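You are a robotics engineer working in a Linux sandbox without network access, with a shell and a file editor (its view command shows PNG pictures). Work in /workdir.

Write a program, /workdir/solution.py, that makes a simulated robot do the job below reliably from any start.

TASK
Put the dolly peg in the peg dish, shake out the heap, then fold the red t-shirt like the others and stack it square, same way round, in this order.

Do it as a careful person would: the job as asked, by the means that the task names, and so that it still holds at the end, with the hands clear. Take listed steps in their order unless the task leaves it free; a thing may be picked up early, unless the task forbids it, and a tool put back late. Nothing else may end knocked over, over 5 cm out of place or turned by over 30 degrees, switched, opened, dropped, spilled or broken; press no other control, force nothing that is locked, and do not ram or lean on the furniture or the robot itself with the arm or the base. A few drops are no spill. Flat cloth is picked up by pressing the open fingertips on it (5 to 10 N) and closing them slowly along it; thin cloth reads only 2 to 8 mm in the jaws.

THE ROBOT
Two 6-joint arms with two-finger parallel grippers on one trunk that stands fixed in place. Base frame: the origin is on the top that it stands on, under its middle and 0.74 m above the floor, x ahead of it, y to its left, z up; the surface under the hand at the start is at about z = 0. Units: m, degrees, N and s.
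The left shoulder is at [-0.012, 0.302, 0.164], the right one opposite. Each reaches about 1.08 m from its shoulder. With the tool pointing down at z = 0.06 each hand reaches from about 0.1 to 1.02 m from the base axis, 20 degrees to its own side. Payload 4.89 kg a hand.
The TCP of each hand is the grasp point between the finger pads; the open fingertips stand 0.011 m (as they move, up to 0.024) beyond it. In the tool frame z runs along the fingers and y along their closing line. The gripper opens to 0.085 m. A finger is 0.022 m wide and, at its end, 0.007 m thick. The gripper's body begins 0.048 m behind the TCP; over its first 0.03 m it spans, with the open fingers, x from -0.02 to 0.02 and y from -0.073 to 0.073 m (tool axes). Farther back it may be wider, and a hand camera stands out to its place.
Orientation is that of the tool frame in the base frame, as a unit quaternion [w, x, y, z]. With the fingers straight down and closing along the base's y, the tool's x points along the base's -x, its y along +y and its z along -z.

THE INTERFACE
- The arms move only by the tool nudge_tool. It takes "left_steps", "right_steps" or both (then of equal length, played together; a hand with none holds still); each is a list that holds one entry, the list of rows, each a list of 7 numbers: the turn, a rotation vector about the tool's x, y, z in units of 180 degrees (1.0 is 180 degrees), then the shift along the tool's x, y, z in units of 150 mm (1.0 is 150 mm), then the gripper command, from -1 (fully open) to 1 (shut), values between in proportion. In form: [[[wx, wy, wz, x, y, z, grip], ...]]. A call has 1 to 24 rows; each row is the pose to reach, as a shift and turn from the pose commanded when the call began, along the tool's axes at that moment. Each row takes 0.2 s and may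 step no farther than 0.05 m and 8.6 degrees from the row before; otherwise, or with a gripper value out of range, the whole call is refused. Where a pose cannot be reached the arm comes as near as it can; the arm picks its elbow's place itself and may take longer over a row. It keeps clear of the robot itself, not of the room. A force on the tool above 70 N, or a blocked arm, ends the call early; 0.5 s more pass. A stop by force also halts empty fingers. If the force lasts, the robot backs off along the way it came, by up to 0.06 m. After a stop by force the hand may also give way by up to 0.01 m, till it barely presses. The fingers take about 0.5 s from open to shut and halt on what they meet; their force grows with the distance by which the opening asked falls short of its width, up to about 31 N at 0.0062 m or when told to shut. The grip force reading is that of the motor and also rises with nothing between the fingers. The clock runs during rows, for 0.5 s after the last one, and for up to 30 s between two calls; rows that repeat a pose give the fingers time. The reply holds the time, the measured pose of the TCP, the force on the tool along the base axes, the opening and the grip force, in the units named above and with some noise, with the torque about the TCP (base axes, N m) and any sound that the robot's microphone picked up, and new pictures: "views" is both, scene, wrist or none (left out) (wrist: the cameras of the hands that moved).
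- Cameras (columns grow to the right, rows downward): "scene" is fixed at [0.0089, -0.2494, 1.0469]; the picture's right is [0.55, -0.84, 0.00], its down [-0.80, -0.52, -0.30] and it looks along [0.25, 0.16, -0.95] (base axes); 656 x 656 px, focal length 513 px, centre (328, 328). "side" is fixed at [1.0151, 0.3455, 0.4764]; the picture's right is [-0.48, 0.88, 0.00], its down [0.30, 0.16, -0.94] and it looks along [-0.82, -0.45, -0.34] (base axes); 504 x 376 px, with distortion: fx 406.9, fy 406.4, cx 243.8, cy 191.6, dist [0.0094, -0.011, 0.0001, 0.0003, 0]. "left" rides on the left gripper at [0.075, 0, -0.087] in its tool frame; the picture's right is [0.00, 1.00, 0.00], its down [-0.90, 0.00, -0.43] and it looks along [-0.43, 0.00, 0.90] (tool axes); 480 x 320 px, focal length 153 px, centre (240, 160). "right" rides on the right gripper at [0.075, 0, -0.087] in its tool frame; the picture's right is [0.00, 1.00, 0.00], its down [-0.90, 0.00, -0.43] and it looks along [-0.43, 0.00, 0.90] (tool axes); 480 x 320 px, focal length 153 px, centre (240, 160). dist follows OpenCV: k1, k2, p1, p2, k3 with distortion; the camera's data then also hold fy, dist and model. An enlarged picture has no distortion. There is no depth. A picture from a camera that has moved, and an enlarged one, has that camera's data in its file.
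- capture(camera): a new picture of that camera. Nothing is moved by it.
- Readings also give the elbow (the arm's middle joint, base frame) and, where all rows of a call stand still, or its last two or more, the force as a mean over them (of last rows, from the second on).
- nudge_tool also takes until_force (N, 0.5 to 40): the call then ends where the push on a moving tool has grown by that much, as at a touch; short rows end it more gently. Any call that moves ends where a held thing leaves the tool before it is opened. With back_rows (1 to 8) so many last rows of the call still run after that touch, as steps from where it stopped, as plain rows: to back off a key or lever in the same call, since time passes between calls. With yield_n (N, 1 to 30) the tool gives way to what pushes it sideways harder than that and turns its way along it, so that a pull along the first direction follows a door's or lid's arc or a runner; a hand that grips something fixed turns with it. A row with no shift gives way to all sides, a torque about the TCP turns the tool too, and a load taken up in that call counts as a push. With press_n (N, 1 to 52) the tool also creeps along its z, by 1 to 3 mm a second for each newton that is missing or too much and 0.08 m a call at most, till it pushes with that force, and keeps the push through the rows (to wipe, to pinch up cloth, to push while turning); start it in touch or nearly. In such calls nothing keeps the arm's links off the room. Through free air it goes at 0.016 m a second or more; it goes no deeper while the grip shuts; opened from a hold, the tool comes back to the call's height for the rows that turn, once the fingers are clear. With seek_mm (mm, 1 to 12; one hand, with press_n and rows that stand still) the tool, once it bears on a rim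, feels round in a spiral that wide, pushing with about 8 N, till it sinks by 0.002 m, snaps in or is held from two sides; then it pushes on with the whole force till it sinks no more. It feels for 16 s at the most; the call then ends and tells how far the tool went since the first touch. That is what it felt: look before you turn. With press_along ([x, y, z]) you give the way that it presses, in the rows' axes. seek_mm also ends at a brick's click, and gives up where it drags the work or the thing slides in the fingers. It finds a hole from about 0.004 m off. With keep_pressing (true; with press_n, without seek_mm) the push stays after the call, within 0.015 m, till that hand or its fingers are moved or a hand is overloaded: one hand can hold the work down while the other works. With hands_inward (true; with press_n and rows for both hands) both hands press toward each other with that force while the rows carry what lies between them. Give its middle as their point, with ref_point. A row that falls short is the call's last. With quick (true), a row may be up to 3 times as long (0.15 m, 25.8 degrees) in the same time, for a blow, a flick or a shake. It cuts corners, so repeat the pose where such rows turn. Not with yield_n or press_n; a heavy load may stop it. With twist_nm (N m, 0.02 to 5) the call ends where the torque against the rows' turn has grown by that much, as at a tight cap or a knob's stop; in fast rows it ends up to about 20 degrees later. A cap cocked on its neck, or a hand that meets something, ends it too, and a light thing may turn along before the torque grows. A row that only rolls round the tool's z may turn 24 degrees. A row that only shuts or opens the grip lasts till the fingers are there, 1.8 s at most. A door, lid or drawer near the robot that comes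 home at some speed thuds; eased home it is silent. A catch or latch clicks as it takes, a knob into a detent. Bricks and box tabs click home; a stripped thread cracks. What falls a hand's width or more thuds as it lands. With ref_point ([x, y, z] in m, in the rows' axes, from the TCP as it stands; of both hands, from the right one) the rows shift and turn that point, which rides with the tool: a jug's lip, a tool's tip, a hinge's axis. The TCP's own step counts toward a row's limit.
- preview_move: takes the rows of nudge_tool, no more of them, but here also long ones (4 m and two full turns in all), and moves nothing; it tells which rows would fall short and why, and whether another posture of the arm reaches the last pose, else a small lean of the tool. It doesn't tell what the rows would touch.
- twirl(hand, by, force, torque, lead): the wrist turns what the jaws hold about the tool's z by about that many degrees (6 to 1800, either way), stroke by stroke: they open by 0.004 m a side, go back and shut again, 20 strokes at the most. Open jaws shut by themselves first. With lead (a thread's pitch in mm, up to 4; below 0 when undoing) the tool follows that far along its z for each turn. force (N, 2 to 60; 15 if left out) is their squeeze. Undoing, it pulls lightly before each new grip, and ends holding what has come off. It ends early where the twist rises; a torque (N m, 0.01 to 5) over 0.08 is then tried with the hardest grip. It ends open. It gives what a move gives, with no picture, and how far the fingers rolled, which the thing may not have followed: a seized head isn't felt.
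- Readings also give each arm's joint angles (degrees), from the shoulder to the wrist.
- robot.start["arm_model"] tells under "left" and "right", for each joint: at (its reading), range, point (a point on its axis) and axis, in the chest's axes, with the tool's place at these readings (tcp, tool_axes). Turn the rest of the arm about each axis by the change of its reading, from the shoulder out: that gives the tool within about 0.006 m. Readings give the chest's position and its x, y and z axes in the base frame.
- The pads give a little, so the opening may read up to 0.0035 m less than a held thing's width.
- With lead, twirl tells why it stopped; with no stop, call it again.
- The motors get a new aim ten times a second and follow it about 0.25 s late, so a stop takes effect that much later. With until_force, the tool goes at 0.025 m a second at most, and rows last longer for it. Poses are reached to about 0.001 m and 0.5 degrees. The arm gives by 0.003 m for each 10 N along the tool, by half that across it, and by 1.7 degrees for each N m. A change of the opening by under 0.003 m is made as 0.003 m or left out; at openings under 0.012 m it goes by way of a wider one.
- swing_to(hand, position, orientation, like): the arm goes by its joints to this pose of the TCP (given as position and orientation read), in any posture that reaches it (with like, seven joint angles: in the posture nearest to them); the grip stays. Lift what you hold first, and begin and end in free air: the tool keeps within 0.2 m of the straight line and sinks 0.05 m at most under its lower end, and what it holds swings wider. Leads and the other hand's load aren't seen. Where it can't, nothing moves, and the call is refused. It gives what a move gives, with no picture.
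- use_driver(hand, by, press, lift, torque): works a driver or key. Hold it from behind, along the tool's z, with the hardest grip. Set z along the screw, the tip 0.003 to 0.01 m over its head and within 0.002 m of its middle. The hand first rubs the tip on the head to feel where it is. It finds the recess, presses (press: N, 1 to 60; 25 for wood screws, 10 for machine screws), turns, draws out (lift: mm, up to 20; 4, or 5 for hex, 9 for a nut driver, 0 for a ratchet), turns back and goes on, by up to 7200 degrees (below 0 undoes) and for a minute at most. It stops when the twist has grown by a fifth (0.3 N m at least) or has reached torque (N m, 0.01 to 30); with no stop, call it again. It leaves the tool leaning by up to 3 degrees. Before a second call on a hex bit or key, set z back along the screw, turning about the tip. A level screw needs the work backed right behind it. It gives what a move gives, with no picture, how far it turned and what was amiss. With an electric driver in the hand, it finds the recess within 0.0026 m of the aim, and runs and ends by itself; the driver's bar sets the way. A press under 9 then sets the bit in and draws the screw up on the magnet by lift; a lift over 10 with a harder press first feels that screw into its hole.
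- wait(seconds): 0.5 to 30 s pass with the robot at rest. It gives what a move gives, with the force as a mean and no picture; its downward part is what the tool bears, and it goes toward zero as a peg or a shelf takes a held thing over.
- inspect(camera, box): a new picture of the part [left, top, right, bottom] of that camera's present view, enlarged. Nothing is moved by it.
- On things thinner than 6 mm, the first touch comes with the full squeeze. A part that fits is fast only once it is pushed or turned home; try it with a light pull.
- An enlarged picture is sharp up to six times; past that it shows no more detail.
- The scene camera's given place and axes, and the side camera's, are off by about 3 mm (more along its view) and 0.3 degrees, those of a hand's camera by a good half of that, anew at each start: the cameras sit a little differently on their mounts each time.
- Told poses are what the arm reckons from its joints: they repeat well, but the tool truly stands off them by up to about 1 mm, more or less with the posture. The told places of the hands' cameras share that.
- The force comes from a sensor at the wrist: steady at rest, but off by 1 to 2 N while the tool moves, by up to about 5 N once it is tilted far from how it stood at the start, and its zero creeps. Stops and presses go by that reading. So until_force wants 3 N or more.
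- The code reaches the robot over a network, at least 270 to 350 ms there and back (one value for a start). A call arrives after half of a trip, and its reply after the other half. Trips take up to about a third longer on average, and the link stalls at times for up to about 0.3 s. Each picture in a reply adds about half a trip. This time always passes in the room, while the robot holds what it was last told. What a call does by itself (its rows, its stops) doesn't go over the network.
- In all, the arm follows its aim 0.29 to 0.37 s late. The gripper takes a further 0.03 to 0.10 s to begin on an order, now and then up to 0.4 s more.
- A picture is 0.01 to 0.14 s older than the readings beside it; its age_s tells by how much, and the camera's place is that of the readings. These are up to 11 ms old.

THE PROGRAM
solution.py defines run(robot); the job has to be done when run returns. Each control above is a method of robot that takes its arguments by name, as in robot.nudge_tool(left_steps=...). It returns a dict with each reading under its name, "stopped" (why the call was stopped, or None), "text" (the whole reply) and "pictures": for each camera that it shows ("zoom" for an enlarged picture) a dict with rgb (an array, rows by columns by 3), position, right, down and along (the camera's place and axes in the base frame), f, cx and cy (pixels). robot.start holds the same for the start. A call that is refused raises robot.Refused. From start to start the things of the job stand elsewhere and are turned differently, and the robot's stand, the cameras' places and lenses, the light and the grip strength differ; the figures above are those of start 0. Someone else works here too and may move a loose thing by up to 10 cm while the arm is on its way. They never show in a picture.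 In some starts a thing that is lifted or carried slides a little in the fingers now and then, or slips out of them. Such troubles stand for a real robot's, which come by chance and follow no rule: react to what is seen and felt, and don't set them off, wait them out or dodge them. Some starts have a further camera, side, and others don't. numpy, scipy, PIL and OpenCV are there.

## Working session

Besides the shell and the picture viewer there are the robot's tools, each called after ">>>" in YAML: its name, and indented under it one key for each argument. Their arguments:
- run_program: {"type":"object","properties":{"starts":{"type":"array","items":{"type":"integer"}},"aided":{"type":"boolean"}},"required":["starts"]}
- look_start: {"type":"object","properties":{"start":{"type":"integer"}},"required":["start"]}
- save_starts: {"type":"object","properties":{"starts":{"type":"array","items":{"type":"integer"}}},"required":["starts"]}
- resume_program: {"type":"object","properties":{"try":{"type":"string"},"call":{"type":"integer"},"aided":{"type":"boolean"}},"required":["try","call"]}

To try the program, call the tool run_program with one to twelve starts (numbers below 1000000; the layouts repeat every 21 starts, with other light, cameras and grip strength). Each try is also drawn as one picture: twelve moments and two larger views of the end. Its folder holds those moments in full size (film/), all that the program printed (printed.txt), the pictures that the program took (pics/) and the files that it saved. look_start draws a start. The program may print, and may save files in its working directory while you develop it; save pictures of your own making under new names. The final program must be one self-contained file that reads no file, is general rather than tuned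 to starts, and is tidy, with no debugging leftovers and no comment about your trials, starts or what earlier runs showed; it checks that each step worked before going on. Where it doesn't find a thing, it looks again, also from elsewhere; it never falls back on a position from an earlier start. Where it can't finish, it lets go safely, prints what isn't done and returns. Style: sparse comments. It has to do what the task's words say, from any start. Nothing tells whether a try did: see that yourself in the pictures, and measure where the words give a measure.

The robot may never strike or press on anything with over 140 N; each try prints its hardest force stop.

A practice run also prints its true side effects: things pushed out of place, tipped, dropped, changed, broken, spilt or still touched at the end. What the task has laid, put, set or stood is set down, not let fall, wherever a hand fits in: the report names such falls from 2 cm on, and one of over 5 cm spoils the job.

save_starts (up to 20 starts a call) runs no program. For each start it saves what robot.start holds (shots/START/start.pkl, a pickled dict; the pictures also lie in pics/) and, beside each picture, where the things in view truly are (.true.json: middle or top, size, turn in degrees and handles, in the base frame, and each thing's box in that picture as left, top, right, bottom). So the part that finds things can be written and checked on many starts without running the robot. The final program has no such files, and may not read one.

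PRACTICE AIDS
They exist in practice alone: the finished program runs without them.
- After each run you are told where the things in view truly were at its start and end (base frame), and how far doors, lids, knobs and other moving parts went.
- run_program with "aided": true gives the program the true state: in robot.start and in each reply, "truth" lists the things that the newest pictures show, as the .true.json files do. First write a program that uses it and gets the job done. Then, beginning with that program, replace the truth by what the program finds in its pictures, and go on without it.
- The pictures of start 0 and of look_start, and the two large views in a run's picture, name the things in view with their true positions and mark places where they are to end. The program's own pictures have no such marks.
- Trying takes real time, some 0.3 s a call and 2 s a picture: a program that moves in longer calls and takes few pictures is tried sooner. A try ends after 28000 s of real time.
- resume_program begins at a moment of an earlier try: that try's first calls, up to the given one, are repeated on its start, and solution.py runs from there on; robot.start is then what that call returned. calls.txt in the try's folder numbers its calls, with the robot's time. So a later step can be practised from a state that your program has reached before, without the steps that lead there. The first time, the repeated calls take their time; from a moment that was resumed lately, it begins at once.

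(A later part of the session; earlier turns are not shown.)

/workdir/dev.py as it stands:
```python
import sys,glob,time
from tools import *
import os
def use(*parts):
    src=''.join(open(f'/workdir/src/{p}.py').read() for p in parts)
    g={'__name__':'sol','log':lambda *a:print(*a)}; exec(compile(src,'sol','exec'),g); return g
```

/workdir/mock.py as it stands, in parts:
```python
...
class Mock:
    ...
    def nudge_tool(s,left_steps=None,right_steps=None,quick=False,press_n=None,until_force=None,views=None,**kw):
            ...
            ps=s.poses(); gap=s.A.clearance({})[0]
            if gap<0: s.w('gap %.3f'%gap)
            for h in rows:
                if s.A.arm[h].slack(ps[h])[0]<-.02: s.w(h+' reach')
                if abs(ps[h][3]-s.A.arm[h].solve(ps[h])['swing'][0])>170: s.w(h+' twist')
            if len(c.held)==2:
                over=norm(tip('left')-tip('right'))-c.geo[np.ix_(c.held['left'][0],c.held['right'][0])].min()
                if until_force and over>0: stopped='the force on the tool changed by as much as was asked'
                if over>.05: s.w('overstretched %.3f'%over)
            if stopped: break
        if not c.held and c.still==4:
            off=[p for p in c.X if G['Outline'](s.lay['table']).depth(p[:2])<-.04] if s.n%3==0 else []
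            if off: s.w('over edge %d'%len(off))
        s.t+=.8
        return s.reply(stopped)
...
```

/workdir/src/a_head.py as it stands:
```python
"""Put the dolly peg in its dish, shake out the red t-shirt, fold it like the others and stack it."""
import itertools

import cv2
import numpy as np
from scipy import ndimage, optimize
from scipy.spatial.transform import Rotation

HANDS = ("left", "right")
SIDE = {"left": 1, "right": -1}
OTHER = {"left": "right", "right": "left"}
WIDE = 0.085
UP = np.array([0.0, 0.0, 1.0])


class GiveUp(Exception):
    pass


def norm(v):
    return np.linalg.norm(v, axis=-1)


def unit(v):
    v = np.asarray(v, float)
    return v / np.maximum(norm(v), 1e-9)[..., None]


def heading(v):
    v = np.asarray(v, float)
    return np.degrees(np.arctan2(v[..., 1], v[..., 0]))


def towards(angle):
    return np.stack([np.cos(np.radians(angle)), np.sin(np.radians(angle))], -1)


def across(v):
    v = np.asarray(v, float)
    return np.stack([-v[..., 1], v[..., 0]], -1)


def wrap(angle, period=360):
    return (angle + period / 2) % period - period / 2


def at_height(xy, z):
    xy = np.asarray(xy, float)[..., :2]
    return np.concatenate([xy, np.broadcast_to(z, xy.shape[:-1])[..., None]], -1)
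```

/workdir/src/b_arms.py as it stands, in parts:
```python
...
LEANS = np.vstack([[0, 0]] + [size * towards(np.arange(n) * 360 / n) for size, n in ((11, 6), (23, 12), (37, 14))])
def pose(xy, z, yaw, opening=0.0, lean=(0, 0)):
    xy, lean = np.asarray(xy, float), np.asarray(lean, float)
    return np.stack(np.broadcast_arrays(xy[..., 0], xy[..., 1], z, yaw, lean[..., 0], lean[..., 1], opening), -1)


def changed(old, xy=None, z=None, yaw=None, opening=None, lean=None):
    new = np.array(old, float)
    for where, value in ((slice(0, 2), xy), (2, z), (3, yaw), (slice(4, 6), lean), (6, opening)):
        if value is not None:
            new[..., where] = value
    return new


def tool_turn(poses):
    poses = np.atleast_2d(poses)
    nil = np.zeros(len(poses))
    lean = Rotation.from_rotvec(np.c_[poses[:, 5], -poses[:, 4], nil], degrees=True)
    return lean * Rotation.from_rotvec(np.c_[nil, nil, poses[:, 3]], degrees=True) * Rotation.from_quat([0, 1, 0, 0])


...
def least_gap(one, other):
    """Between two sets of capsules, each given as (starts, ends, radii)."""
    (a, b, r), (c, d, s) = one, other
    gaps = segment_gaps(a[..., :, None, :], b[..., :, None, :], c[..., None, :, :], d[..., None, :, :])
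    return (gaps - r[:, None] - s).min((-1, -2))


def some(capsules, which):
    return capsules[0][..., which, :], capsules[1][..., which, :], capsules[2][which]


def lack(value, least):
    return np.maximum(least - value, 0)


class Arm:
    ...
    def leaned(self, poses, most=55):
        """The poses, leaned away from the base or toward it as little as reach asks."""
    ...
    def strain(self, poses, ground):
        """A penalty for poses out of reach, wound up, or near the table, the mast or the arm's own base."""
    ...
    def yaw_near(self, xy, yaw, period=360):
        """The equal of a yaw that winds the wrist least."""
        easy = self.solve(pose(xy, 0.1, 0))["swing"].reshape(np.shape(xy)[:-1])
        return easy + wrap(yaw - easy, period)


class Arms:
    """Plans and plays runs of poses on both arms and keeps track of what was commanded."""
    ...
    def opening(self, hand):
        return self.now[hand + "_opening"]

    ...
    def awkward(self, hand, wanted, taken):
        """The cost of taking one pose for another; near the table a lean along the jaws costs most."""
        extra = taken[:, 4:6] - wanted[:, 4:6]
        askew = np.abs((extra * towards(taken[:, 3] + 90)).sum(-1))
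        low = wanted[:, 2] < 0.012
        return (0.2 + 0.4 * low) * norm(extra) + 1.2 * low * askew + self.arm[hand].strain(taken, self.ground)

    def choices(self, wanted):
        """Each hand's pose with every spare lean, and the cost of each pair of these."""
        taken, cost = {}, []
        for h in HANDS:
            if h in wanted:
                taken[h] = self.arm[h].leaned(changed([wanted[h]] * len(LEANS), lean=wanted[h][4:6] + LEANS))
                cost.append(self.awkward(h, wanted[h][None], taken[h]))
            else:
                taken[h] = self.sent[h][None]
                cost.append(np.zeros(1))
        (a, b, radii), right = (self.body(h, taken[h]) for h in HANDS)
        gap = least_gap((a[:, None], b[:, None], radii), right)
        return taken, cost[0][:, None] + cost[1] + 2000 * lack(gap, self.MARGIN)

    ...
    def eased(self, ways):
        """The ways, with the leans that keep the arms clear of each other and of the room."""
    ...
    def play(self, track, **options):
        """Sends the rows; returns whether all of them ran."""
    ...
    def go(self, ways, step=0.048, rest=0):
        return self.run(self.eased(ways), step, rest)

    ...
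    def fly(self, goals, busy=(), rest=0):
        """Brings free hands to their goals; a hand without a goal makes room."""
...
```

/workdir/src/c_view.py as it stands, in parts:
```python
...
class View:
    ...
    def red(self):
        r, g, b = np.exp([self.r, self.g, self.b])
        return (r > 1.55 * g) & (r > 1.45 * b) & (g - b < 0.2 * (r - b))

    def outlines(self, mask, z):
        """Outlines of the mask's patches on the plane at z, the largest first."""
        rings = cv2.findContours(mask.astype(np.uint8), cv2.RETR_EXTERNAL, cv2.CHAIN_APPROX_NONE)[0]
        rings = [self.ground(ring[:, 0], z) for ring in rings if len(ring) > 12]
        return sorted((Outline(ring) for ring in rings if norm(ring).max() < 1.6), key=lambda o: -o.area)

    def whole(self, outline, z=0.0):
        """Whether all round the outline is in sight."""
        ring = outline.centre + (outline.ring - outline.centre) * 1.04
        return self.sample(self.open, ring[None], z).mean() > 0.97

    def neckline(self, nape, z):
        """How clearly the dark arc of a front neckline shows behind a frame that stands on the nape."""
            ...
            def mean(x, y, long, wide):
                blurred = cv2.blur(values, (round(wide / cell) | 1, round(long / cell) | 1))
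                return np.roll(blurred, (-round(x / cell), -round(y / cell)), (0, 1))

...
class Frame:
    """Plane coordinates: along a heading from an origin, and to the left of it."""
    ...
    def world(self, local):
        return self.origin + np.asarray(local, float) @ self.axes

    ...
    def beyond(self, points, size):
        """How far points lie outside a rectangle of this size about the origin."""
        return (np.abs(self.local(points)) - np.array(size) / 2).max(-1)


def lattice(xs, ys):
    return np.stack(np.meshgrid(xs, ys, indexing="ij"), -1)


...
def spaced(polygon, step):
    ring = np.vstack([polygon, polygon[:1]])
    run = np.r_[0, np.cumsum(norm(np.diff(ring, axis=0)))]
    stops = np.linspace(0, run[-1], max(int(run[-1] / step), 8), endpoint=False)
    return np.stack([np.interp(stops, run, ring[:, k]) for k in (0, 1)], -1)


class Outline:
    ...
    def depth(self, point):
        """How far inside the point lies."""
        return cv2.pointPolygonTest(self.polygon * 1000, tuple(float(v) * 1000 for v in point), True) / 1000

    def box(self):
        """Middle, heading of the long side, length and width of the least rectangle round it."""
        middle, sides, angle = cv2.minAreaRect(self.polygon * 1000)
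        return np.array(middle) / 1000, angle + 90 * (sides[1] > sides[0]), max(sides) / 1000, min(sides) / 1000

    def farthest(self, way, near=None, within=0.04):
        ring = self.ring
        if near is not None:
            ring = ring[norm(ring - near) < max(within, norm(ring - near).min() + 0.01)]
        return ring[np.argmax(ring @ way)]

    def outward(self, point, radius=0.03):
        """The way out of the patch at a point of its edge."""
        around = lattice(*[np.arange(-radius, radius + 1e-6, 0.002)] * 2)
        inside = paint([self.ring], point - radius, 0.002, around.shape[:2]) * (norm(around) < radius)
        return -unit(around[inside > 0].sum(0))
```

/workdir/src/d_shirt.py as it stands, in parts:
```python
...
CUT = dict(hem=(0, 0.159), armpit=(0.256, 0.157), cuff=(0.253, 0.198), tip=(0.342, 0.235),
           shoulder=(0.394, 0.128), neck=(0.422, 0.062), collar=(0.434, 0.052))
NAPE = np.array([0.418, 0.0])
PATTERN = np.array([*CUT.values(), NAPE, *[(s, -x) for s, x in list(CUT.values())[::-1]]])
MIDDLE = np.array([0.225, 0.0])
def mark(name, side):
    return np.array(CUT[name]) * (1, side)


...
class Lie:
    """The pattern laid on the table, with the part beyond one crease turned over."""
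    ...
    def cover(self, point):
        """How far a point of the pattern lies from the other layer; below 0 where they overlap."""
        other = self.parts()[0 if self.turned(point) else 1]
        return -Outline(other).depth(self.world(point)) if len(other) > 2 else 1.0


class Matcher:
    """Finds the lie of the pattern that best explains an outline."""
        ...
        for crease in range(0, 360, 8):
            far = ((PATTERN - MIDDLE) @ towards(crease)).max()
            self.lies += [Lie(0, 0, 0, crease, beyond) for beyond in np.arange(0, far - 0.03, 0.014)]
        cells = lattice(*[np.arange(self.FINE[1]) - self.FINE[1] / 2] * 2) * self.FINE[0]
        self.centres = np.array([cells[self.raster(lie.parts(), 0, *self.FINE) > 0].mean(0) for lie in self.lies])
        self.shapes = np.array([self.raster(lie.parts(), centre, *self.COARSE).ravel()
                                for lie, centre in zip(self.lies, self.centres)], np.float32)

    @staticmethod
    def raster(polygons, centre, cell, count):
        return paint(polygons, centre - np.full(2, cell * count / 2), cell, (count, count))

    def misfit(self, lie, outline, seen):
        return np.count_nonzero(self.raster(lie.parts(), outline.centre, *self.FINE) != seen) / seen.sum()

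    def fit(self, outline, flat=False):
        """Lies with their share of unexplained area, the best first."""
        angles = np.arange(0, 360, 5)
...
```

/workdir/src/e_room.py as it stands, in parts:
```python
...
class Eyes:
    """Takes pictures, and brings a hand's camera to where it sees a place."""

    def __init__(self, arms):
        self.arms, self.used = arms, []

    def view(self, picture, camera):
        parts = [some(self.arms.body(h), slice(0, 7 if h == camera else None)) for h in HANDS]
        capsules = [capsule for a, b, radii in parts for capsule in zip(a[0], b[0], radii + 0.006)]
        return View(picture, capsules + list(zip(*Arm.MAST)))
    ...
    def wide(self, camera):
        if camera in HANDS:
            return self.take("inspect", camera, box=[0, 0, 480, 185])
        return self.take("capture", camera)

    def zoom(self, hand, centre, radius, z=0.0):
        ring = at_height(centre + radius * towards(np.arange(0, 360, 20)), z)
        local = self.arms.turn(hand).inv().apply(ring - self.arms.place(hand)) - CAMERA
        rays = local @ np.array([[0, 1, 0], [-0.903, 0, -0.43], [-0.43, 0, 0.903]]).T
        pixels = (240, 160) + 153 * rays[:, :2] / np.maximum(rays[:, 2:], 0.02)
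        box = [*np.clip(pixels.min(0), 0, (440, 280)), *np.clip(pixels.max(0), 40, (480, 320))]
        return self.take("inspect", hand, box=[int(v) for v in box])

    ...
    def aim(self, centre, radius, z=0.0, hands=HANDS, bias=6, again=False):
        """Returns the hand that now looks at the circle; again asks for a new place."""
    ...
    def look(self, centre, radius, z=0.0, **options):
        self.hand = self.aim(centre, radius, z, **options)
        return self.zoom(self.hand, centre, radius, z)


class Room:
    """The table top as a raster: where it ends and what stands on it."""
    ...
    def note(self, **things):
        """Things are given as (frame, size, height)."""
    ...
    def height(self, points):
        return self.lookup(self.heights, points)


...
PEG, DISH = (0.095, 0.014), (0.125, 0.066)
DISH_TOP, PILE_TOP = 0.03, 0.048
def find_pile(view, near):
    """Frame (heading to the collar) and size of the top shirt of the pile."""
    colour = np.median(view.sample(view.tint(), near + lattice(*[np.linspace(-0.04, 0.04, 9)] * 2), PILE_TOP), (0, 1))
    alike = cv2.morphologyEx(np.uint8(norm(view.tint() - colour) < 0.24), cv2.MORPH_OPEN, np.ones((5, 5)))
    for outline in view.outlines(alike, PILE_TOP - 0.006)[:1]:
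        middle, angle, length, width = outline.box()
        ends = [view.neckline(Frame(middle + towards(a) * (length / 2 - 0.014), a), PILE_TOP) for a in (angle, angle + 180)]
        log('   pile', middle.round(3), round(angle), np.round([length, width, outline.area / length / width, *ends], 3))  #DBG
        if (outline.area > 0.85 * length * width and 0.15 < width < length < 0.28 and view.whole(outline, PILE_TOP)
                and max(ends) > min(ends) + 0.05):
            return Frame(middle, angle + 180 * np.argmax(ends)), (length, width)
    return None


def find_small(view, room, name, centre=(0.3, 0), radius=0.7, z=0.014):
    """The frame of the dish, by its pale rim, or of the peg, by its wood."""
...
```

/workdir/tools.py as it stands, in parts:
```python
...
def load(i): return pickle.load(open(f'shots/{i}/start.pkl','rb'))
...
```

View /workdir/v/a.jpg

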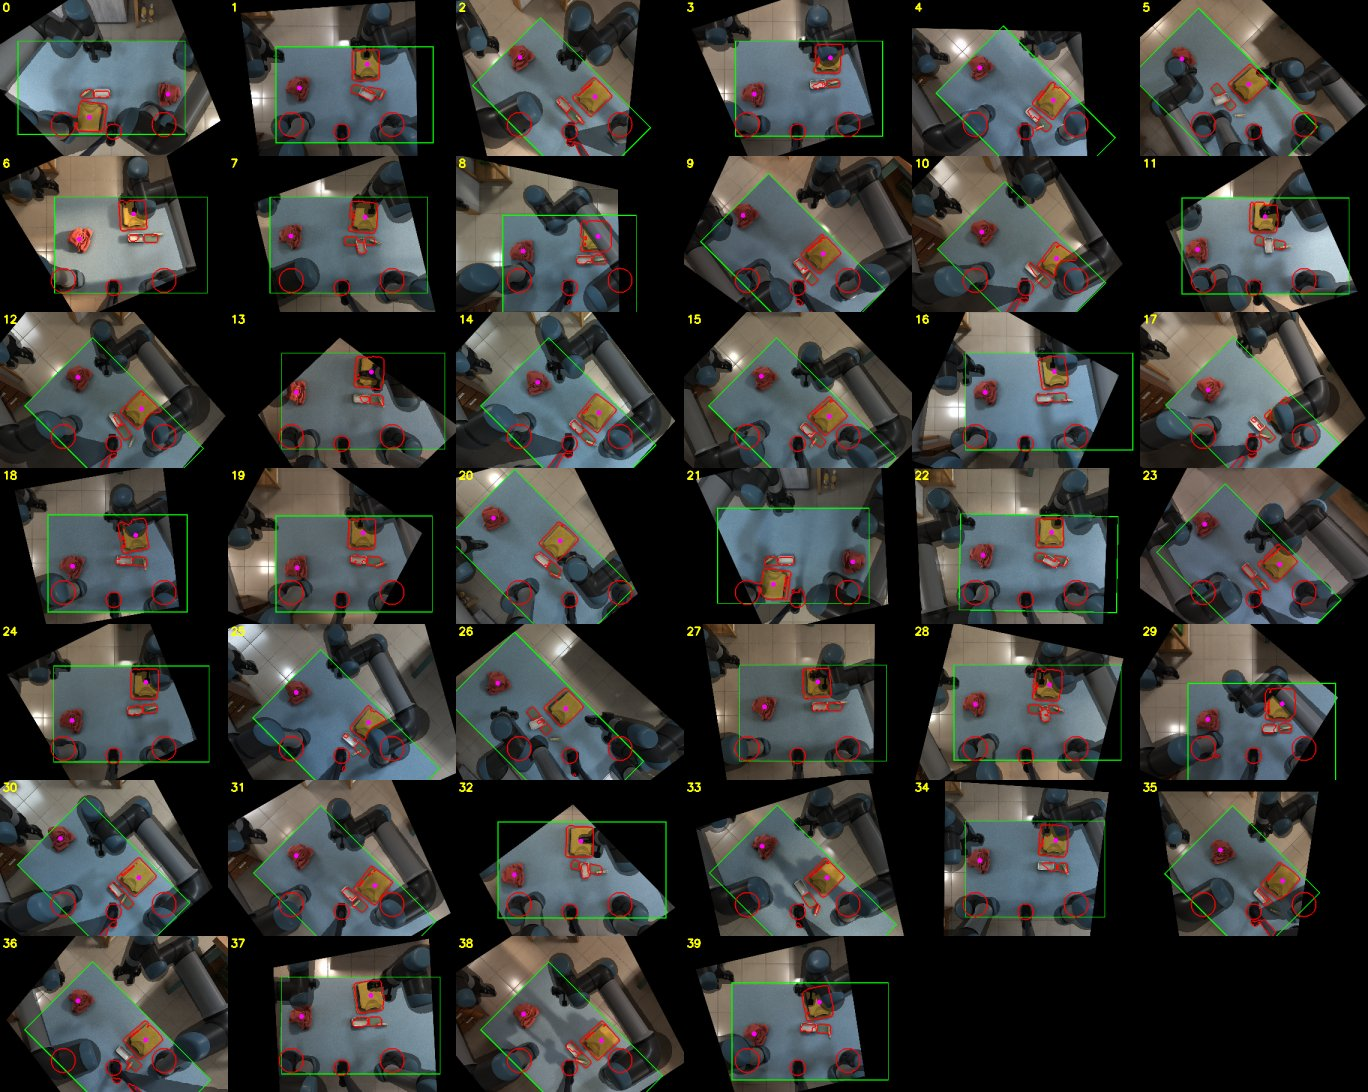

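```bash
cd /workdir; sed -i 's/outline.area > 0.85 \* length/outline.area > 0.8 * length/' src/e_room.py
cat > src/f_cloth.py <<'E'
# ---------------------------------------------------------------- handling cloth

JAWS, PRESS = 0.035, 7


class Dropped(Exception):
    """A pinch missed, the cloth slipped, or a move with it was cut short."""


class Sites:
    """Finds where on the table the cloth can be laid and worked on."""

    def __init__(self, arms, room):
        self.arms, self.room = arms, room
        cells = room.cells[::4, ::4]
        self.efforts = {}
        for hand, high in itertools.product(HANDS, (False, True)):
            xy, arm, costs = cells.reshape(-1, 2), arms.arm[hand], []
            for spin in (-90, 90):
                wanted = pose(xy, 0.45 * high, arm.yaw_near(xy, heading(xy - arm.base[:2])) + spin)
                taken = arm.leaned(wanted)
                costs.append(norm(taken[:, 4:6]) ** 2 / (90 if high else 25) + np.minimum(arm.strain(taken, arms.ground), 400))
            self.efforts[hand, high] = np.min(costs, 0).reshape(cells.shape[:2])

    def effort(self, hand, xy, high=False):
        index = np.moveaxis((xy - Room.CORNER) / (4 * Room.CELL), -1, 0)
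        return ndimage.map_coordinates(self.efforts[hand, high], index, order=1, mode="nearest")

    def crossing(self, left, right, high):
        """How much the arms are in each other's way with their fingertips at these points."""
        bodies = []
        for hand, xy in zip(HANDS, (left, right)):
            wanted = pose(xy, 0.45 * high, heading(left - right), 0, -12 * SIDE[hand] * unit(left - right))
            bodies.append(some(self.arms.body(hand, self.arms.arm[hand].leaned(wanted)), slice(0, 10)))
        return 15 * (lack(least_gap(*bodies), 0.05) / 0.05) ** 2

    def pair_cost(self, left, right):
        left, right = np.atleast_2d(left, right)
        return (self.effort("left", left) + self.effort("right", right) + self.crossing(left, right, False))[0]

    def find(self, footprint, pairs=(), singles=(), carries=(), hands=HANDS):
        """Cost and frame of the best site. Pairs are (left point, right point, high); singles are points
        for either hand; carries are (point, high) for one of the given hands."""
        room = self.room
        middle, cells = footprint.mean(0), room.cells[::4, ::4].reshape(-1, 2)
        cells = cells[(room.inside(cells) > 0.1) & (room.clear(cells) > 0.1)]
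        ring = spaced(footprint, 0.03)
        body = np.vstack([ring, (ring[::2] + middle) / 2])
        found = []
        for angle in np.arange(0, 360, 7.5):
            axes = Frame((0, 0), angle).axes
            origins = cells - middle @ axes
            points = origins[:, None] + body @ axes
            clear, inside = room.clear(points).min(1), room.inside(points).min(1)
            cost = 1500 * lack(clear, 0.02) + 150 * lack(clear, 0.06) + 1200 * lack(inside, 0.0) + 200 * lack(inside, 0.05)
            for left, right, high in pairs:
                cost += self.effort("left", origins + left @ axes, high) + self.effort("right", origins + right @ axes, high)
            for point in singles:
                cost += np.minimum(*[self.effort(h, origins + point @ axes) for h in HANDS])
            cost += np.min([sum(self.effort(h, origins + p @ axes, high) for p, high in carries) + 0 * cost for h in hands], 0)
            best = np.argsort(cost)[:60:3]
            cost, origins = cost[best], origins[best]
            if cost[0] < 400:
                for left, right, high in pairs:
                    cost += self.crossing(origins + left @ axes, origins + right @ axes, high)
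            found.append((cost.min(), angle, *origins[cost.argmin()]))
        cost, angle, *origin = min(found)
        return cost, Frame(origin, angle)


class Hold:
    """Poses of two hands on one cloth, from the point between them and the heading of the line from right to left."""

    def __init__(self, picks, tilt=0):
        self.picks, self.tilt = picks, tilt
        span = picks["left"][:2] - picks["right"][:2]
        self.middle, self.width, self.line = picks["right"][:2] + span / 2, norm(span), self.uncrossed(heading(span))

    @staticmethod
    def uncrossed(line):
        return 90 + wrap(line - 90)

    def at(self, middle, z, line, lean=(0, 0)):
        way = towards(line)
        return {h: pose(middle + SIDE[h] * way * self.width / 2, z, self.picks[h][3] + line - self.line, 0,
                        lean - SIDE[h] * way * self.tilt) for h in HANDS}


def together(stops):
    return {h: np.array([stop[h] for stop in stops]) for h in stops[0]}


class Hands:
    """Pinches, carries, shakes and lays cloth."""

    def __init__(self, arms, room):
        self.arms, self.room = arms, room

    def yaws(self, hand, point, out):
        """Both yaws at which the jaws close along a direction."""
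        return [self.arms.arm[hand].yaw_near(point, heading(out) + spin) for spin in (-90, 90)]

    def cheapest(self, options):
        """Of several runs of poses for one hand or both, the one that is easiest to follow."""
        def cost(stops):
            if len(stops[0]) == 2:
                return sum(self.arms.choices(stop)[1].min() for stop in stops)
            return sum(self.arms.leanings(*item)[1].min() for stop in stops for item in stop.items())

        def travel(stops):
            return sum(0.03 * abs(p[3] - self.arms.sent[h][3]) for h, p in stops[0].items())
        costs = [cost(stops) + travel(stops) for stops in options]
        log('   costs', np.round(costs))  #DBG
        return options[np.argmin(costs)]

    def touch(self, ways, clear, force, shut):
        """Stops short of the last waypoints and presses on along the fingers until they bear."""
        for way in ways.values():
            x, y, z = tool_turn(way[-1]).as_matrix()[0].T
            way[-1, :3] += z / z[2] * (clear + way[-1, 6] / 2 * abs(y[2]) + 0.011 * abs(x[2]))
        done = self.arms.run(ways)
        rows = {h: [self.arms.sent[h]] * (2 + int(clear / 0.003)) + [changed(self.arms.sent[h], opening=0)] * shut for h in ways}
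        return done and self.arms.play(rows, press_n=force)

    def pinch(self, picks, clear=0.009, busy=()):
        self.arms.fly({h: changed(p, z=p[2] + 0.1) for h, p in picks.items()}, [*picks.values(), *busy])
        if not self.touch(self.arms.eased({h: [p] for h, p in picks.items()}), clear, PRESS, shut=True):
            raise Dropped
        log('   pinched', {h: (self.arms.place(h).round(3).tolist(), self.arms.sent[h][3:6].round().tolist(), self.arms.opening(h)) for h in picks})  #DBG
        self.check(picks)

    def check(self, hands):
        if not all(0.0006 < self.arms.opening(h) < 0.03 for h in hands):
            raise Dropped

    def carry(self, stops, step=0.048, rest=0):
        if not self.arms.go(together(stops), step, rest):
            raise Dropped
        self.check(stops[0])

    def shake(self, hands, times=2):
        rows = {h: [changed(self.arms.sent[h], z=self.arms.sent[h][2] - dip) for dip in (0.11, 0.11, 0, 0) * times] for h in hands}
        if not self.arms.play(rows, quick=True):
            raise Dropped
        self.check(hands)

    def stretch(self, most):
        """Draws the hands apart until the cloth is taut; returns the width at which it hangs easy."""
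        sent = self.arms.sent
        span = sent["left"][:2] - sent["right"][:2]
        more = max(most - norm(span), 0.002) * unit(span) / 2
        self.arms.run({h: [changed(sent[h], sent[h][:2] + SIDE[h] * more)] for h in HANDS}, 0.01, until_force=4)
        self.check(HANDS)
        return norm(sent["left"][:2] - sent["right"][:2]) - 0.015

    def release(self, hands, away, rise=0.002):
        """Opens a little, and draws the fingers off the edge before they go up."""
        ways = {}
        for h in hands:
            first = changed(self.arms.sent[h], opening=0.024)
            ways[h] = [first, first, changed(first, first[:2] + 0.03 * away, first[2] + rise),
                       changed(first, first[:2] + 0.04 * away, first[2] + 0.09)]
        self.arms.run(ways, 0.03)

    def let_go(self):
        """Lowers whatever the hands still hold, over free table if it hangs, and opens them."""
        arms = self.arms
        holding = [h for h in HANDS if arms.sent[h][6] < 0.012 and arms.opening(h) > 0.0006]
        if holding:
            spot = np.mean([arms.sent[h][:2] for h in holding], 0)
            cells = self.room.cells[::4, ::4].reshape(-1, 2)
            free = np.minimum.reduce([self.room.inside(cells), self.room.clear(cells), 0.2 + 0 * cells[:, 0]])
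            shift = (cells[np.argmax(free - 0.15 * norm(cells - spot))] - spot) * (arms.sent[holding[0]][2] > 0.1)
            if len(holding) == 1 and shift.any():
                arms.fly({holding[0]: arms.sent[holding[0]]}, [changed(arms.sent[holding[0]], spot + shift)])
            over = {h: changed(arms.sent[h], arms.sent[h][:2] + shift) for h in holding}
            down = {h: changed(p, z=min(p[2], self.room.height(p[:2]) + 0.045), lean=(0, 0)) for h, p in over.items()}
            arms.go(together([over, down]))
        opened = {h: changed(arms.sent[h], opening=max(arms.sent[h][6], JAWS)) for h in HANDS}
        arms.run(together([opened, opened, {h: changed(p, z=max(p[2], 0.18)) for h, p in opened.items()}]))
E
cat > src/g_job.py <<'E'
# ---------------------------------------------------------------- the job

LOOKOUTS = np.array([(0.45, 0.25), (0.42, -0.25), (0.25, 0.0), (0.65, 0.0), (0.6, 0.5), (0.45, -0.55)])


class Job:
    def __init__(self, robot):
        self.robot, self.arms = robot, Arms(robot)
        self.eyes, self.matcher, self.rng = Eyes(self.arms), Matcher(), np.random.default_rng(0)
        self.hands = None

    # ------------------------------------------------------------ finding things

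    def survey(self):
        first = self.robot.start["pictures"]
        views = [self.eyes.view(first["scene"], "scene")]
        views += [self.eyes.view({**first[h], "rgb": first[h]["rgb"][:185]}, h) for h in HANDS if h in first]
        for count, spot in enumerate(LOOKOUTS):
            views += [self.eyes.wide(self.eyes.aim(spot, 0.26)), self.eyes.wide("scene")]
            self.room = Room(views, [arm.base for arm in self.arms.arm.values()])
            if count and self.room.heap is not None and self.room.stack is not None:
                break
        else:
            raise GiveUp("the heap or the pile was not found")
        self.arms.ground, self.hands = self.room.height, Hands(self.arms, self.room)
        self.centre, self.radius = self.room.heap, 0.18
        self.measure_pile(self.room.stack)

    def measure_pile(self, near):
        for attempt in range(6):
            found = find_pile(self.eyes.look(near, 0.18 + 0.015 * attempt, PILE_TOP, again=attempt > 0), near)
            if found:
                self.pile, self.pile_size = found
                self.room.note(pile=(self.pile, np.add(self.pile_size, 0.025), PILE_TOP))
                return
        raise GiveUp("the pile could not be made out")

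    def search(self, name, hands=HANDS):
        frame = find_small(self.eyes.wide("scene"), self.room, name)
        for spot in [self.pile.world((0.2, 0)), *LOOKOUTS]:
            if frame:
                break
            view = self.eyes.look(spot, 0.22, hands=hands, bias=0)
            frame = find_small(view, self.room, name) or find_small(self.eyes.wide("scene"), self.room, name)
        if not frame:
            raise GiveUp(f"the {name} was not found")
        return frame

    def find_dish(self, near=None, hands=HANDS):
        for attempt in range(5):
            near = self.search("dish", hands).origin if near is None else near
            self.view = self.eyes.look(near, 0.11, DISH_TOP, hands=hands, bias=-3, again=attempt > 1)
            dish = find_small(self.view, self.room, "dish", near, 0.145)
            if dish and norm(dish.origin - near) < 0.04:
                self.room.note(dish=(dish, DISH, DISH_TOP))
                return dish
            near = dish and dish.origin
        raise GiveUp("the dish could not be made out")

    # ------------------------------------------------------------ the peg

    def peg_plan(self, peg, dish, hands):
        """Hand and pose to take the peg so that it can be set level in the dish."""
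        spots = peg.world([(along, 0) for along in (0, -0.008, 0.008, -0.018, 0.018, -0.028, 0.028)])
        fingers = spots[:, None] + lattice((-0.012, 0.012), (-0.025, 0.025)).reshape(-1, 2) @ peg.axes
        spot = spots[np.argmax(np.minimum(dish.beyond(fingers, DISH).min(1), 0.002))] if not self.in_dish(peg, dish, 0.04) else spots[0]
        options = []
        for hand in hands:
            arm = self.arms.arm[hand]
            for yaw in self.hands.yaws(hand, spot, peg.axes[1]):
                leans = lattice(np.arange(-40, 41, 5), np.arange(-20, 21, 5)).reshape(-1, 2)
                picks = pose(spot, 0.008, yaw, 0.034, leans @ Frame((0, 0), yaw).axes)
                cost = np.abs(leans) @ (0.5, 1.5) + sum(arm.strain(changed(picks, z=z), self.room.height) for z in (0.008, 0.12))
                cost += self.peg_places(hand, picks, peg, dish)[1].min(0) + 0.02 * abs(yaw - self.arms.sent[hand][3])
                options.append((cost.min(), hand, picks[cost.argmin()]))
        log('   peg plan', [(round(o[0]), o[1], o[2][3:6].round().tolist()) for o in options])  #DBG
        return min(options, key=lambda option: option[0])[1:]

    def peg_places(self, hand, picks, peg, dish):
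        arm, picks, places = self.arms.arm[hand], np.atleast_2d(picks), []
        for yaw in self.hands.yaws(hand, dish.origin, dish.axes[1]):
            turn = Frame(dish.origin, yaw - picks[0, 3])
            places.append(pose(turn.world(picks[:, :2] - peg.origin), 0.014, yaw, 0, picks[:, 4:6] @ turn.axes))
        return np.array(places), np.array([arm.strain(p, self.room.height) + 0.02 * np.abs(p[:, 3] - picks[:, 3]) for p in places])

    @staticmethod
    def in_dish(peg, dish, slack=0.008):
        return dish.beyond(peg.world([(PEG[0] / 2, 0), (-PEG[0] / 2, 0)]), DISH).max() < slack - 0.008

    def take_peg(self, peg, dish):
        """Returns the hand, its pose and the peg's frame at the grasp, or None."""
        arms, hands = self.arms, HANDS
        for _ in range(4):
            hand, pick = self.peg_plan(peg, dish, hands)
            above = pick.copy()
            above[:3] -= 0.14 * tool_turn(pick)[0].apply(UP)
            arms.fly({hand: above}, [pick, changed(pick, dish.origin)], rest=1)
            seen = find_small(self.eyes.zoom(hand, peg.origin, 0.1, 0.014), self.room, "peg", peg.origin, 0.14)
            if seen and norm(seen.origin - peg.origin) < 0.025 and abs(wrap(seen.angle - peg.angle, 180)) < 15:
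                hand, pick = self.peg_plan(seen, dish, [hand])
                if abs(pick[3] - arms.sent[hand][3]) > 30:
                    arms.fly({hand: changed(pick, z=0.12)})
                if self.hands.touch({hand: np.array([changed(pick, z=0.07), pick])}, 0.016, 4, shut=False):
                    pick = changed(arms.sent[hand], z=arms.sent[hand][2] + 0.002)
                    arms.run({hand: [pick, changed(pick, opening=0), changed(pick, z=0.07, opening=0)]})
                    log('   peg grasp', pick.round(3), arms.opening(hand))  #DBG
                    if 0.007 < arms.opening(hand) < 0.024:
                        return hand, pick, seen
                    arms.run({hand: [changed(pick, z=pick[2] + 0.003, opening=0)]})
                self.hands.let_go()
                return None
            peg = seen or self.search("peg")
        return None

    def set_peg(self, hand, pick, peg, dish):
        arms, shifts = self.arms, [0, 0.012, -0.012, 0.022, -0.022]
        for shift in shifts:
            dish = self.find_dish(dish.origin, [hand])
            if arms.opening(hand) < 0.007:
                break
            places, costs = self.peg_places(hand, pick, peg, dish)
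            place = places[costs.argmin(), 0]
            place[:2] += shift * towards(place[3])
            arms.fly({hand: changed(place, z=0.11)})
            self.hands.touch({hand: np.array([changed(place, z=0.06), place])}, 0.032, 3.5, shut=False)
            down = arms.sent[hand].copy()
            log('   peg down', down.round(3), arms.opening(hand))  #DBG
            if down[2] < 0.027 or shift == shifts[-1]:
                down[6] = 0.025
                arms.run({hand: [down, down, changed(down, z=0.06)]}, 0.025)
                break
            arms.run({hand: [changed(down, z=0.08)]})
        self.hands.let_go()

    def put_peg_away(self):
        dish = None
        for attempt in range(7):
            dish = self.find_dish(dish and dish.origin)
            peg = find_small(self.view, self.room, "peg", dish.origin, 0.145, 0.02)
            if peg and self.in_dish(peg, dish):
                return
            grasp = attempt < 6 and self.take_peg(peg or self.search("peg"), dish)
            if grasp:
                self.set_peg(*grasp, dish)
        raise GiveUp("the peg could not be set in the dish")

    # ------------------------------------------------------------ seeing the shirt

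    def red_patch(self, view, z):
        patches = [o for o in view.outlines(view.red(), z) if o.area > 0.004 and self.room.inside(o.centre) > -0.08]
        return patches[0] if patches else None

    def see(self, z=0.005):
        """Looks for the shirt where it was left, then farther afield, and returns its outline."""
        outline, spots = None, iter(LOOKOUTS)
        for attempt in range(8):
            view = self.eyes.look(self.centre, self.radius, z, again=attempt > 0)
            found = self.red_patch(view, z)
            if found:
                self.view, outline = view, found
                if view.whole(found, z) or attempt > 2:
                    break
            wider = self.red_patch(self.eyes.wide(self.eyes.hand), z) or self.red_patch(self.eyes.wide("scene"), z)
            centre, radius = cv2.minEnclosingCircle(wider.polygon) if wider else (next(spots, self.centre), 0.3)
            self.centre, self.radius = np.array(centre), min(radius + 0.04, 0.32)
        if outline is None:
            raise GiveUp("the red t-shirt was not found")
        self.centre = outline.centre
        log('see', round(self.arms.now['time_s']), np.round(np.hstack(outline.box()), 3), round(outline.area, 3), truth(self.arms))  #DBG
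        return outline

    def faces_up(self, shirt):
        nape = Frame(shirt.world(NAPE), shirt.angle)
        score = self.eyes.zoom(self.eyes.hand, nape.world((-0.03, 0)), 0.095).neckline(nape, 0.004)
        log('   neckline %.3f' % score)  #DBG
        return score > 0.05

    # ------------------------------------------------------------ shaking out

    def surface(self, point):
        return float(self.room.height(point)) if self.room.clear(point) < 0 else 0.0

    def trail(self, point, closing, hands=HANDS, shakes=1):
        """Lifts the shirt by one point, shakes it and draws it out along the table."""
        ends = np.array([(0, 0), (-0.5, 0)])
        footprint = np.array([(0.02, 0.04), (-0.35, 0.12), (-0.56, 0.07), (-0.56, -0.07), (-0.35, -0.12), (0.02, -0.04)])
        carries = [(ends[0], False), (np.array([-0.54, 0]), True)]
        options = []
        for hand, order in itertools.product(HANDS, (1, -1)):
            if (hand, order) not in self.trails:
                self.trails[hand, order] = self.sites.find(footprint, [(*ends[::order], False)], carries=carries, hands=[hand])
        for hand in HANDS:
            orders = [order for order, end in zip((1, -1), HANDS) if end in hands]
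            cost, site = min((self.trails[hand, order] for order in orders), key=lambda found: found[0])
            easy = self.arms.arm[hand].yaw_near
            for yaw in self.hands.yaws(hand, point, closing) if cost < 150 else []:
                spin = np.clip(yaw - easy(point, heading(point - self.arms.arm[hand].base[:2])), -110, 110)
                stops = [pose(point, self.surface(point), yaw, JAWS), pose((point + self.centre) / 2, 0.3, yaw)]
                for along, z in ((-0.54, 0.59), (-0.53, 0.5), (-0.03, 0.04), (0, 0.012)):
                    xy = site.world((along, 0))
                    stops.append(pose(xy, z, easy(xy, heading(xy - self.arms.arm[hand].base[:2])) + spin))
                options.append([{hand: p} for p in stops])
        if not options:
            raise GiveUp("there is no room to shake the shirt out")
        pick, *stops = self.hands.cheapest(options)
        (hand, end), start = next(iter(stops[-1].items())), next(iter(stops[1].values()))
        log('trail', hand, point.round(3), start[:2].round(2), end[:2].round(2))  #DBG
        self.hands.pinch(pick, 0.03, [stop[hand] for stop in stops])
        way = unit(end[:2] - start[:2])
        self.centre, self.radius = end[:2] - 0.24 * way, 0.28
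        self.hands.carry([stops[0], {hand: changed(stops[0][hand], z=0.55)}, stops[1]])
        self.hands.shake([hand], shakes)
        self.hands.carry(stops[2:])
        self.hands.release([hand], way, 0.01)
        return way

    def lay(self, grips, site, order, depth, width, shake=False):
        """Lifts the shirt by two points and lays it down again, drawn along the site's axis to its origin."""
        line = Hold.uncrossed(site.angle + 90 * order)
        options = []
        for yaws in itertools.product(*[self.hands.yaws(h, *grips[h]) for h in HANDS]):
            hold = Hold({h: pose(grips[h][0], self.surface(grips[h][0]), yaw, JAWS) for h, yaw in zip(HANDS, yaws)})
            hold.width = width
            options.append([hold.picks, hold.at(site.world((-depth, 0)), depth, line), hold.at(site.origin, 0.013, line)])
        hold = Hold(self.hands.cheapest(options)[0])
        top, start = depth + 0.045 + 0.05 * shake, site.world((-depth - 0.04, 0))
        log('lay', hold.middle.round(2), round(hold.line), round(hold.width, 3), '->', site.origin.round(2), site.angle, order)  #DBG
        self.hands.pinch(hold.picks, 0.025 if shake else 0.012)
        over = (hold.middle + self.centre) / 2
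        self.centre, self.radius = site.world((0.02 - depth / 2, 0)), 0.3
        self.hands.carry([hold.at(hold.middle, 0.04, hold.line), hold.at(over, top - 0.08, hold.line), hold.at(start, top, line)],
                         rest=2 * (not shake))
        if hold.width < width - 0.015:
            hold.width = self.hands.stretch(width + 0.01)
            log('   stretched', round(hold.width, 3))  #DBG
            self.hands.carry([hold.at(start, top, line)])
        if shake:
            self.hands.shake(HANDS)
        self.hands.carry([hold.at(start, depth + 0.02, line), hold.at(start + 0.012 * site.axes[0], depth - 0.04, line),
                          hold.at(site.world((-0.035, 0)), 0.03, line), hold.at(site.origin, 0.013, line)], rest=1)
        self.hands.release(HANDS, site.axes[0])

    def assign(self, grips):
        """Both ways to share two grips between the hands, the easier first, with their costs."""
        shares = [(self.sites.pair_cost(a[0], b[0]), dict(zip(HANDS, (a, b)))) for a, b in (grips, grips[::-1])]
        return sorted(shares, key=lambda share: share[0])

    def spread(self, outline, way):
        """Takes both ends of the drawn-out shirt, stretches and shakes it."""
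        cost, grips = self.assign([self.tip(outline, way * end) for end in (1, -1)])[0]
        footprint = np.array([(0.02, 0.25), (-0.32, 0.13), (-0.32, -0.13), (0.02, -0.25)])
        sites = []
        for order in (1, -1):
            spots = np.array([(0, 0.24), (0, -0.24)])[::order]
            pairs = [(*spots, False), (*(spots - (0.34, 0)), True), (*(spots / 2 - (0.25, 0)), False)]
            sites.append((*self.site("spread", order, footprint, pairs), order))
        _, site, order = min(sites, key=lambda found: found[0])
        log('spread', round(cost), [round(s[0]) for s in sites])  #DBG
        self.lay(grips, site, order, 0.3, 0.52, shake=True)

    def site(self, *question):
        key = tuple(part for part in question if isinstance(part, (str, int)))
        if key not in self.known:
            self.known[key] = self.sites.find(*question[len(key):])
        return self.known[key]

    def hem_site(self, order):
        hems, shoulders = (np.array([mark(name, side) * (-1, 1) for side in (order, -order)]) for name in ("hem", "shoulder"))
        pairs = [(*hems, False), (*(hems - (0.47, 0)), True), (*shoulders, False)]
        return self.site("hem", order, PATTERN * (-1, 1), pairs)

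    def shoulder_site(self, order, then):
        """For the shirt laid by its shoulders, and next taken in another or the same order of hands."""
        back = mark("shoulder", 0)
        spots = np.array([mark("shoulder", order), mark("shoulder", -order)]) - back
        pairs = [(*spots, False), (*(spots - (0.43, 0)), True), (*spots[::order * then] * (1, 0.62), False)]
        singles = [mark(name, side) - back for name in ("tip", "hem") for side in (1, -1)]
        return self.site("shoulder", order, then, np.vstack([PATTERN, (-0.03, -0.159), (-0.03, 0.159)]) - back, pairs, singles)

    @staticmethod
    def tip(outline, way):
        point = outline.farthest(way)
        out = outline.outward(point)
        return point - 0.016 * out, across(out)

    @staticmethod
    def grip(outline, lie, name, side):
        """Where to pinch the edge at a shoulder or by a corner of the hem, and the way out there."""
        if name == "hem":
            corner = mark(name, side)
            out, aside = (unit(lie.world(corner) - lie.world(corner - step)) for step in ((-0.01, 0), (0, 0.01 * side)))
            return outline.farthest(out + aside, lie.world(corner), 0.05) - 0.009 * out - 0.018 * aside, out
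        point = outline.nearest(lie.world(mark(name, side)))
        out = outline.outward(point)
        return point - 0.007 * out, out

    def free(self, outline, lie, name, side):
        """Whether a point of the pattern shows at the outline with no far-off layer under or over it."""
        spot = mark(name, side)
        alone = lie.cover(spot) > 0.02 or abs(spot @ lie.normal - lie.offset) < 0.04
        return alone and abs(outline.depth(lie.world(spot))) < 0.035

    def corner(self, outline):
        """A jutting point of the outline that is easy to reach, with some chance in the choice."""
        ring = outline.ring[::4]
        sharp = norm(ring - (np.roll(ring, 4, 0) + np.roll(ring, -4, 0)) / 2)
        score = 3 * sharp + norm(ring - outline.centre) + self.rng.uniform(0, 0.06, len(ring))
        score -= 0.004 * np.minimum(*[self.sites.effort(h, ring) for h in HANDS])
        score -= 6 * (lack(self.room.clear(ring), 0.05) + lack(self.room.inside(ring), 0.015))
        convex = cv2.convexHull(ring.astype(np.float32), returnPoints=False)[:, 0]
        point = ring[convex[score[convex].argmax()]]
        out = outline.outward(point)
        return point - 0.016 * out, across(out)

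    def handedness(self):
        """+1 if the left hand should bring the wearer's left shoulder to the pile, else -1."""
        costs = []
        for order in (1, -1):
            spots = [self.pile.world([(along, -0.08 * order), (along, 0.08 * order)]) for along in (-0.1, 0.1)]
            costs.append(sum(self.sites.pair_cost(*pair) for pair in spots))
        log('handedness', np.round(costs))  #DBG
        return 1 if costs[0] <= costs[1] else -1

    def by_shoulders(self, outline, lie, face):
        """Lays the shirt from its shoulders: face down and ready to fold, where the face is known (else 0)."""
        grips, wanted = [self.grip(outline, lie, "shoulder", side) for side in (1, -1)], self.handed
        shares = self.assign(grips)
        if not face:
            site, order = min(((self.shoulder_site(order, order), order) for order in (1, -1)),
                              key=lambda found: found[0][0] + 15 * (found[1] != wanted))
            return self.lay(shares[0][1], site[1], order, 0.394, 0.256)
        plans = []
        for cost, share in shares:
            order = -face if share["left"] is grips[0] else face
            more, site = self.shoulder_site(order, wanted)
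            plans.append((cost + more, share, site, order))
            if order != wanted:
                more, site = self.shoulder_site(-order, order)
                plans.append((cost + more + self.shoulder_site(wanted, wanted)[0] + 25, share, site, -order))
        cost, share, site, order = min(plans, key=lambda plan: plan[0])
        log('   plans', [(round(p[0]), p[3]) for p in plans], round(self.shoulder_site(wanted, wanted)[0]))  #DBG
        if cost < self.shoulder_site(wanted, wanted)[0] + 220:
            return self.lay(share, site, order, 0.394, 0.256)
        side = int(self.rng.choice((1, -1)))
        point, out = self.grip(outline, lie, "hem", side)
        return self.trail(point, out, ["left" if -face * side == wanted else "right"])

    def foldable(self, shirt):
        corners = shirt.world([(0.41, 0.08 * side) for side in (self.handed, -self.handed)])
        body = shirt.world(spaced(PATTERN, 0.03))
        cost = self.sites.pair_cost(*corners)
        log('   foldable', round(cost), self.room.inside(body).min().round(3), self.room.clear(body).min().round(3))  #DBG
        planned = min(self.shoulder_site(order, self.handed)[0] for order in (1, -1))
        return cost < planned + 90 and self.room.inside(body).min() > -0.03 and self.room.clear(body).min() > -0.015

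    def shake_out(self):
        """Works the shirt until it lies open and face down; returns its frame, from the middle of the hem."""
        way, short, lays = None, 0, 0
        for count in range(26):
            outline = self.see()
            misfit, lie = self.matcher.fit(outline)[0]
            flat_misfit, shirt, fault = self.matcher.flat(outline)
            log('   fit %.2f flat %.2f fault %.3f' % (misfit, flat_misfit, fault), lie.numbers.round(2))  #DBG
            last_way, way, face = way, None, 0
            if flat_misfit < 0.16:
                face = 1 if self.faces_up(shirt) else -1
                if face < 0 and fault < 0.012 + 0.004 * lays and self.foldable(shirt):
                    return shirt, outline
                misfit, lie = flat_misfit, Lie(*shirt.world(MIDDLE), shirt.angle)
            pair = [name for name in ("shoulder", "hem") if misfit < 0.17 and all(self.free(outline, lie, name, s) for s in (1, -1))]
            try:
                if pair and lays % 4 == 3 and "hem" in pair or pair == ["hem"]:
                    lays += 1
                    (_, site), order = min(((self.hem_site(order), order) for order in (1, -1)), key=lambda found: found[0][0])
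                    self.lay(self.assign([self.grip(outline, lie, "hem", s) for s in (1, -1)])[0][1], site, order, 0.434, 0.285)
                elif pair:
                    lays += 1
                    way = self.by_shoulders(outline, lie, face)
                elif last_way is not None and np.ptp(outline.ring @ last_way) > 0.455 - 0.01 * short:
                    self.spread(outline, last_way)
                    short = 0
                elif last_way is not None and short % 3 < 2:
                    short += 1
                    way = self.trail(*self.tip(outline, -last_way))
                elif last_way is not None:
                    short += 1
                    aside = across(last_way) * self.rng.choice((1, -1))
                    way = self.trail(outline.nearest(outline.centre + 0.1 * aside) - 0.012 * aside, aside, shakes=3)
                else:
                    way = self.trail(*self.corner(outline), shakes=3 if count == 0 else 1)
            except Dropped:
                log('   DROPPED', [self.arms.opening(h) for h in HANDS])  #DBG
                self.hands.let_go()
        raise GiveUp("the shirt would not lie open")

    # ------------------------------------------------------------ folding and stacking

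    def fold_side(self, shirt, outline, side):
        """Turns one side in by its sleeve, about the line that gives the pile's width."""
        point = outline.nearest(shirt.world(0.6 * mark("tip", side) + 0.4 * mark("cuff", side)))
        out = outline.outward(point)
        along, aside = shirt.local(point)
        start = point - 0.007 * out
        end = shirt.world((along + VAR['shift'], side * (self.pile_size[1] + VAR['extra'] + 0.007) - aside))
        turn, span = np.linspace(0, np.pi, 7)[1:], norm(end - start)
        path = start + np.outer((1 - np.cos(turn)) / 2, end - start)
        heights = 0.012 * turn / np.pi + VAR['rise'] * span * np.sin(turn)
        options = [[{h: pose(start, 0, yaw, JAWS)}, {h: pose(end, 0.013, yaw)}] for h in HANDS for yaw in self.hands.yaws(h, start, out)]
        (hand, pick), = self.hands.cheapest(options)[0].items()
        stops = pose(path, heights, pick[3])
        log('fold', side, hand, np.round([along, aside], 3))  #DBG
        self.hands.pinch({hand: pick}, 0.012, stops)
        self.hands.carry([{hand: p} for p in stops], 0.03, rest=1)
        self.hands.release([hand], unit(end - start))

    def fold_sides(self, shirt, outline):
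        self.centre, self.radius = shirt.world(MIDDLE), 0.28
        for side in (1, -1):
            for attempt in range(3):
                try:
                    self.fold_side(shirt, outline, side)
                except Dropped:
                    self.hands.let_go()
                outline = self.see()
                log('   edges', edges(shirt, outline).round(3).tolist())  #DBG
                if (side * shirt.local(outline.ring)[:, 1]).max() < CUT["hem"][1] - 0.008:
                    break
        return outline

    def stack(self, shirt, outline):
        """Hangs the strip by its shoulders and doubles it down onto the pile, collar up."""
        ahead, aside = shirt.axes
        corners = {h: outline.farthest(ahead + 1.2 * SIDE[h] * self.handed * aside) for h in HANDS}
        line = Hold.uncrossed(self.pile.angle - 90 * self.handed)
        options = []
        for yaws in itertools.product(*[self.hands.yaws(h, corners[h], ahead) for h in HANDS]):
            hold = Hold({h: pose(corners[h] - 0.016 * SIDE[h] * self.handed * aside - 0.008 * ahead, 0, yaw, 0.04,
                                 -6 * ahead - 12 * SIDE[h] * self.handed * aside) for h, yaw in zip(HANDS, yaws)}, 12)
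            options.append([hold.picks, hold.at(self.pile.world((-0.12, 0)), 0.25, line),
                            hold.at(self.pile.world((0.07, 0)), 0.075, line, -30 * self.pile.axes[0])])
        hold = Hold(self.hands.cheapest(options)[0], 12)
        length = (hold.middle - outline.farthest(-ahead)) @ ahead
        off = shirt.local(hold.middle)[1] - np.mean(edges(shirt, outline)[:, 2:])
        log('stack', hold.middle.round(3), round(hold.line), round(line), 'width %.3f length %.3f off %.3f' % (hold.width, length, off))  #DBG
        self.hands.pinch(hold.picks, 0.02)

        def over(along, height, lean=0):
            return hold.at(self.pile.world((along, -off)), PILE_TOP + height, line, -lean * self.pile.axes[0])
        self.centre, self.radius = self.pile.origin, 0.2
        self.hands.carry([hold.at(hold.middle - 0.06 * ahead, 0.18, hold.line), hold.at(hold.middle - 0.2 * ahead, 0.4, hold.line),
                          hold.at(hold.middle - 0.25 * ahead, 0.5, hold.line), over(0.09, length + 0.04)], rest=5)
        self.hands.carry([over(0.085, length + 0.01), over(-0.125, length - 0.167), over(-0.135, length - 0.237, 3),
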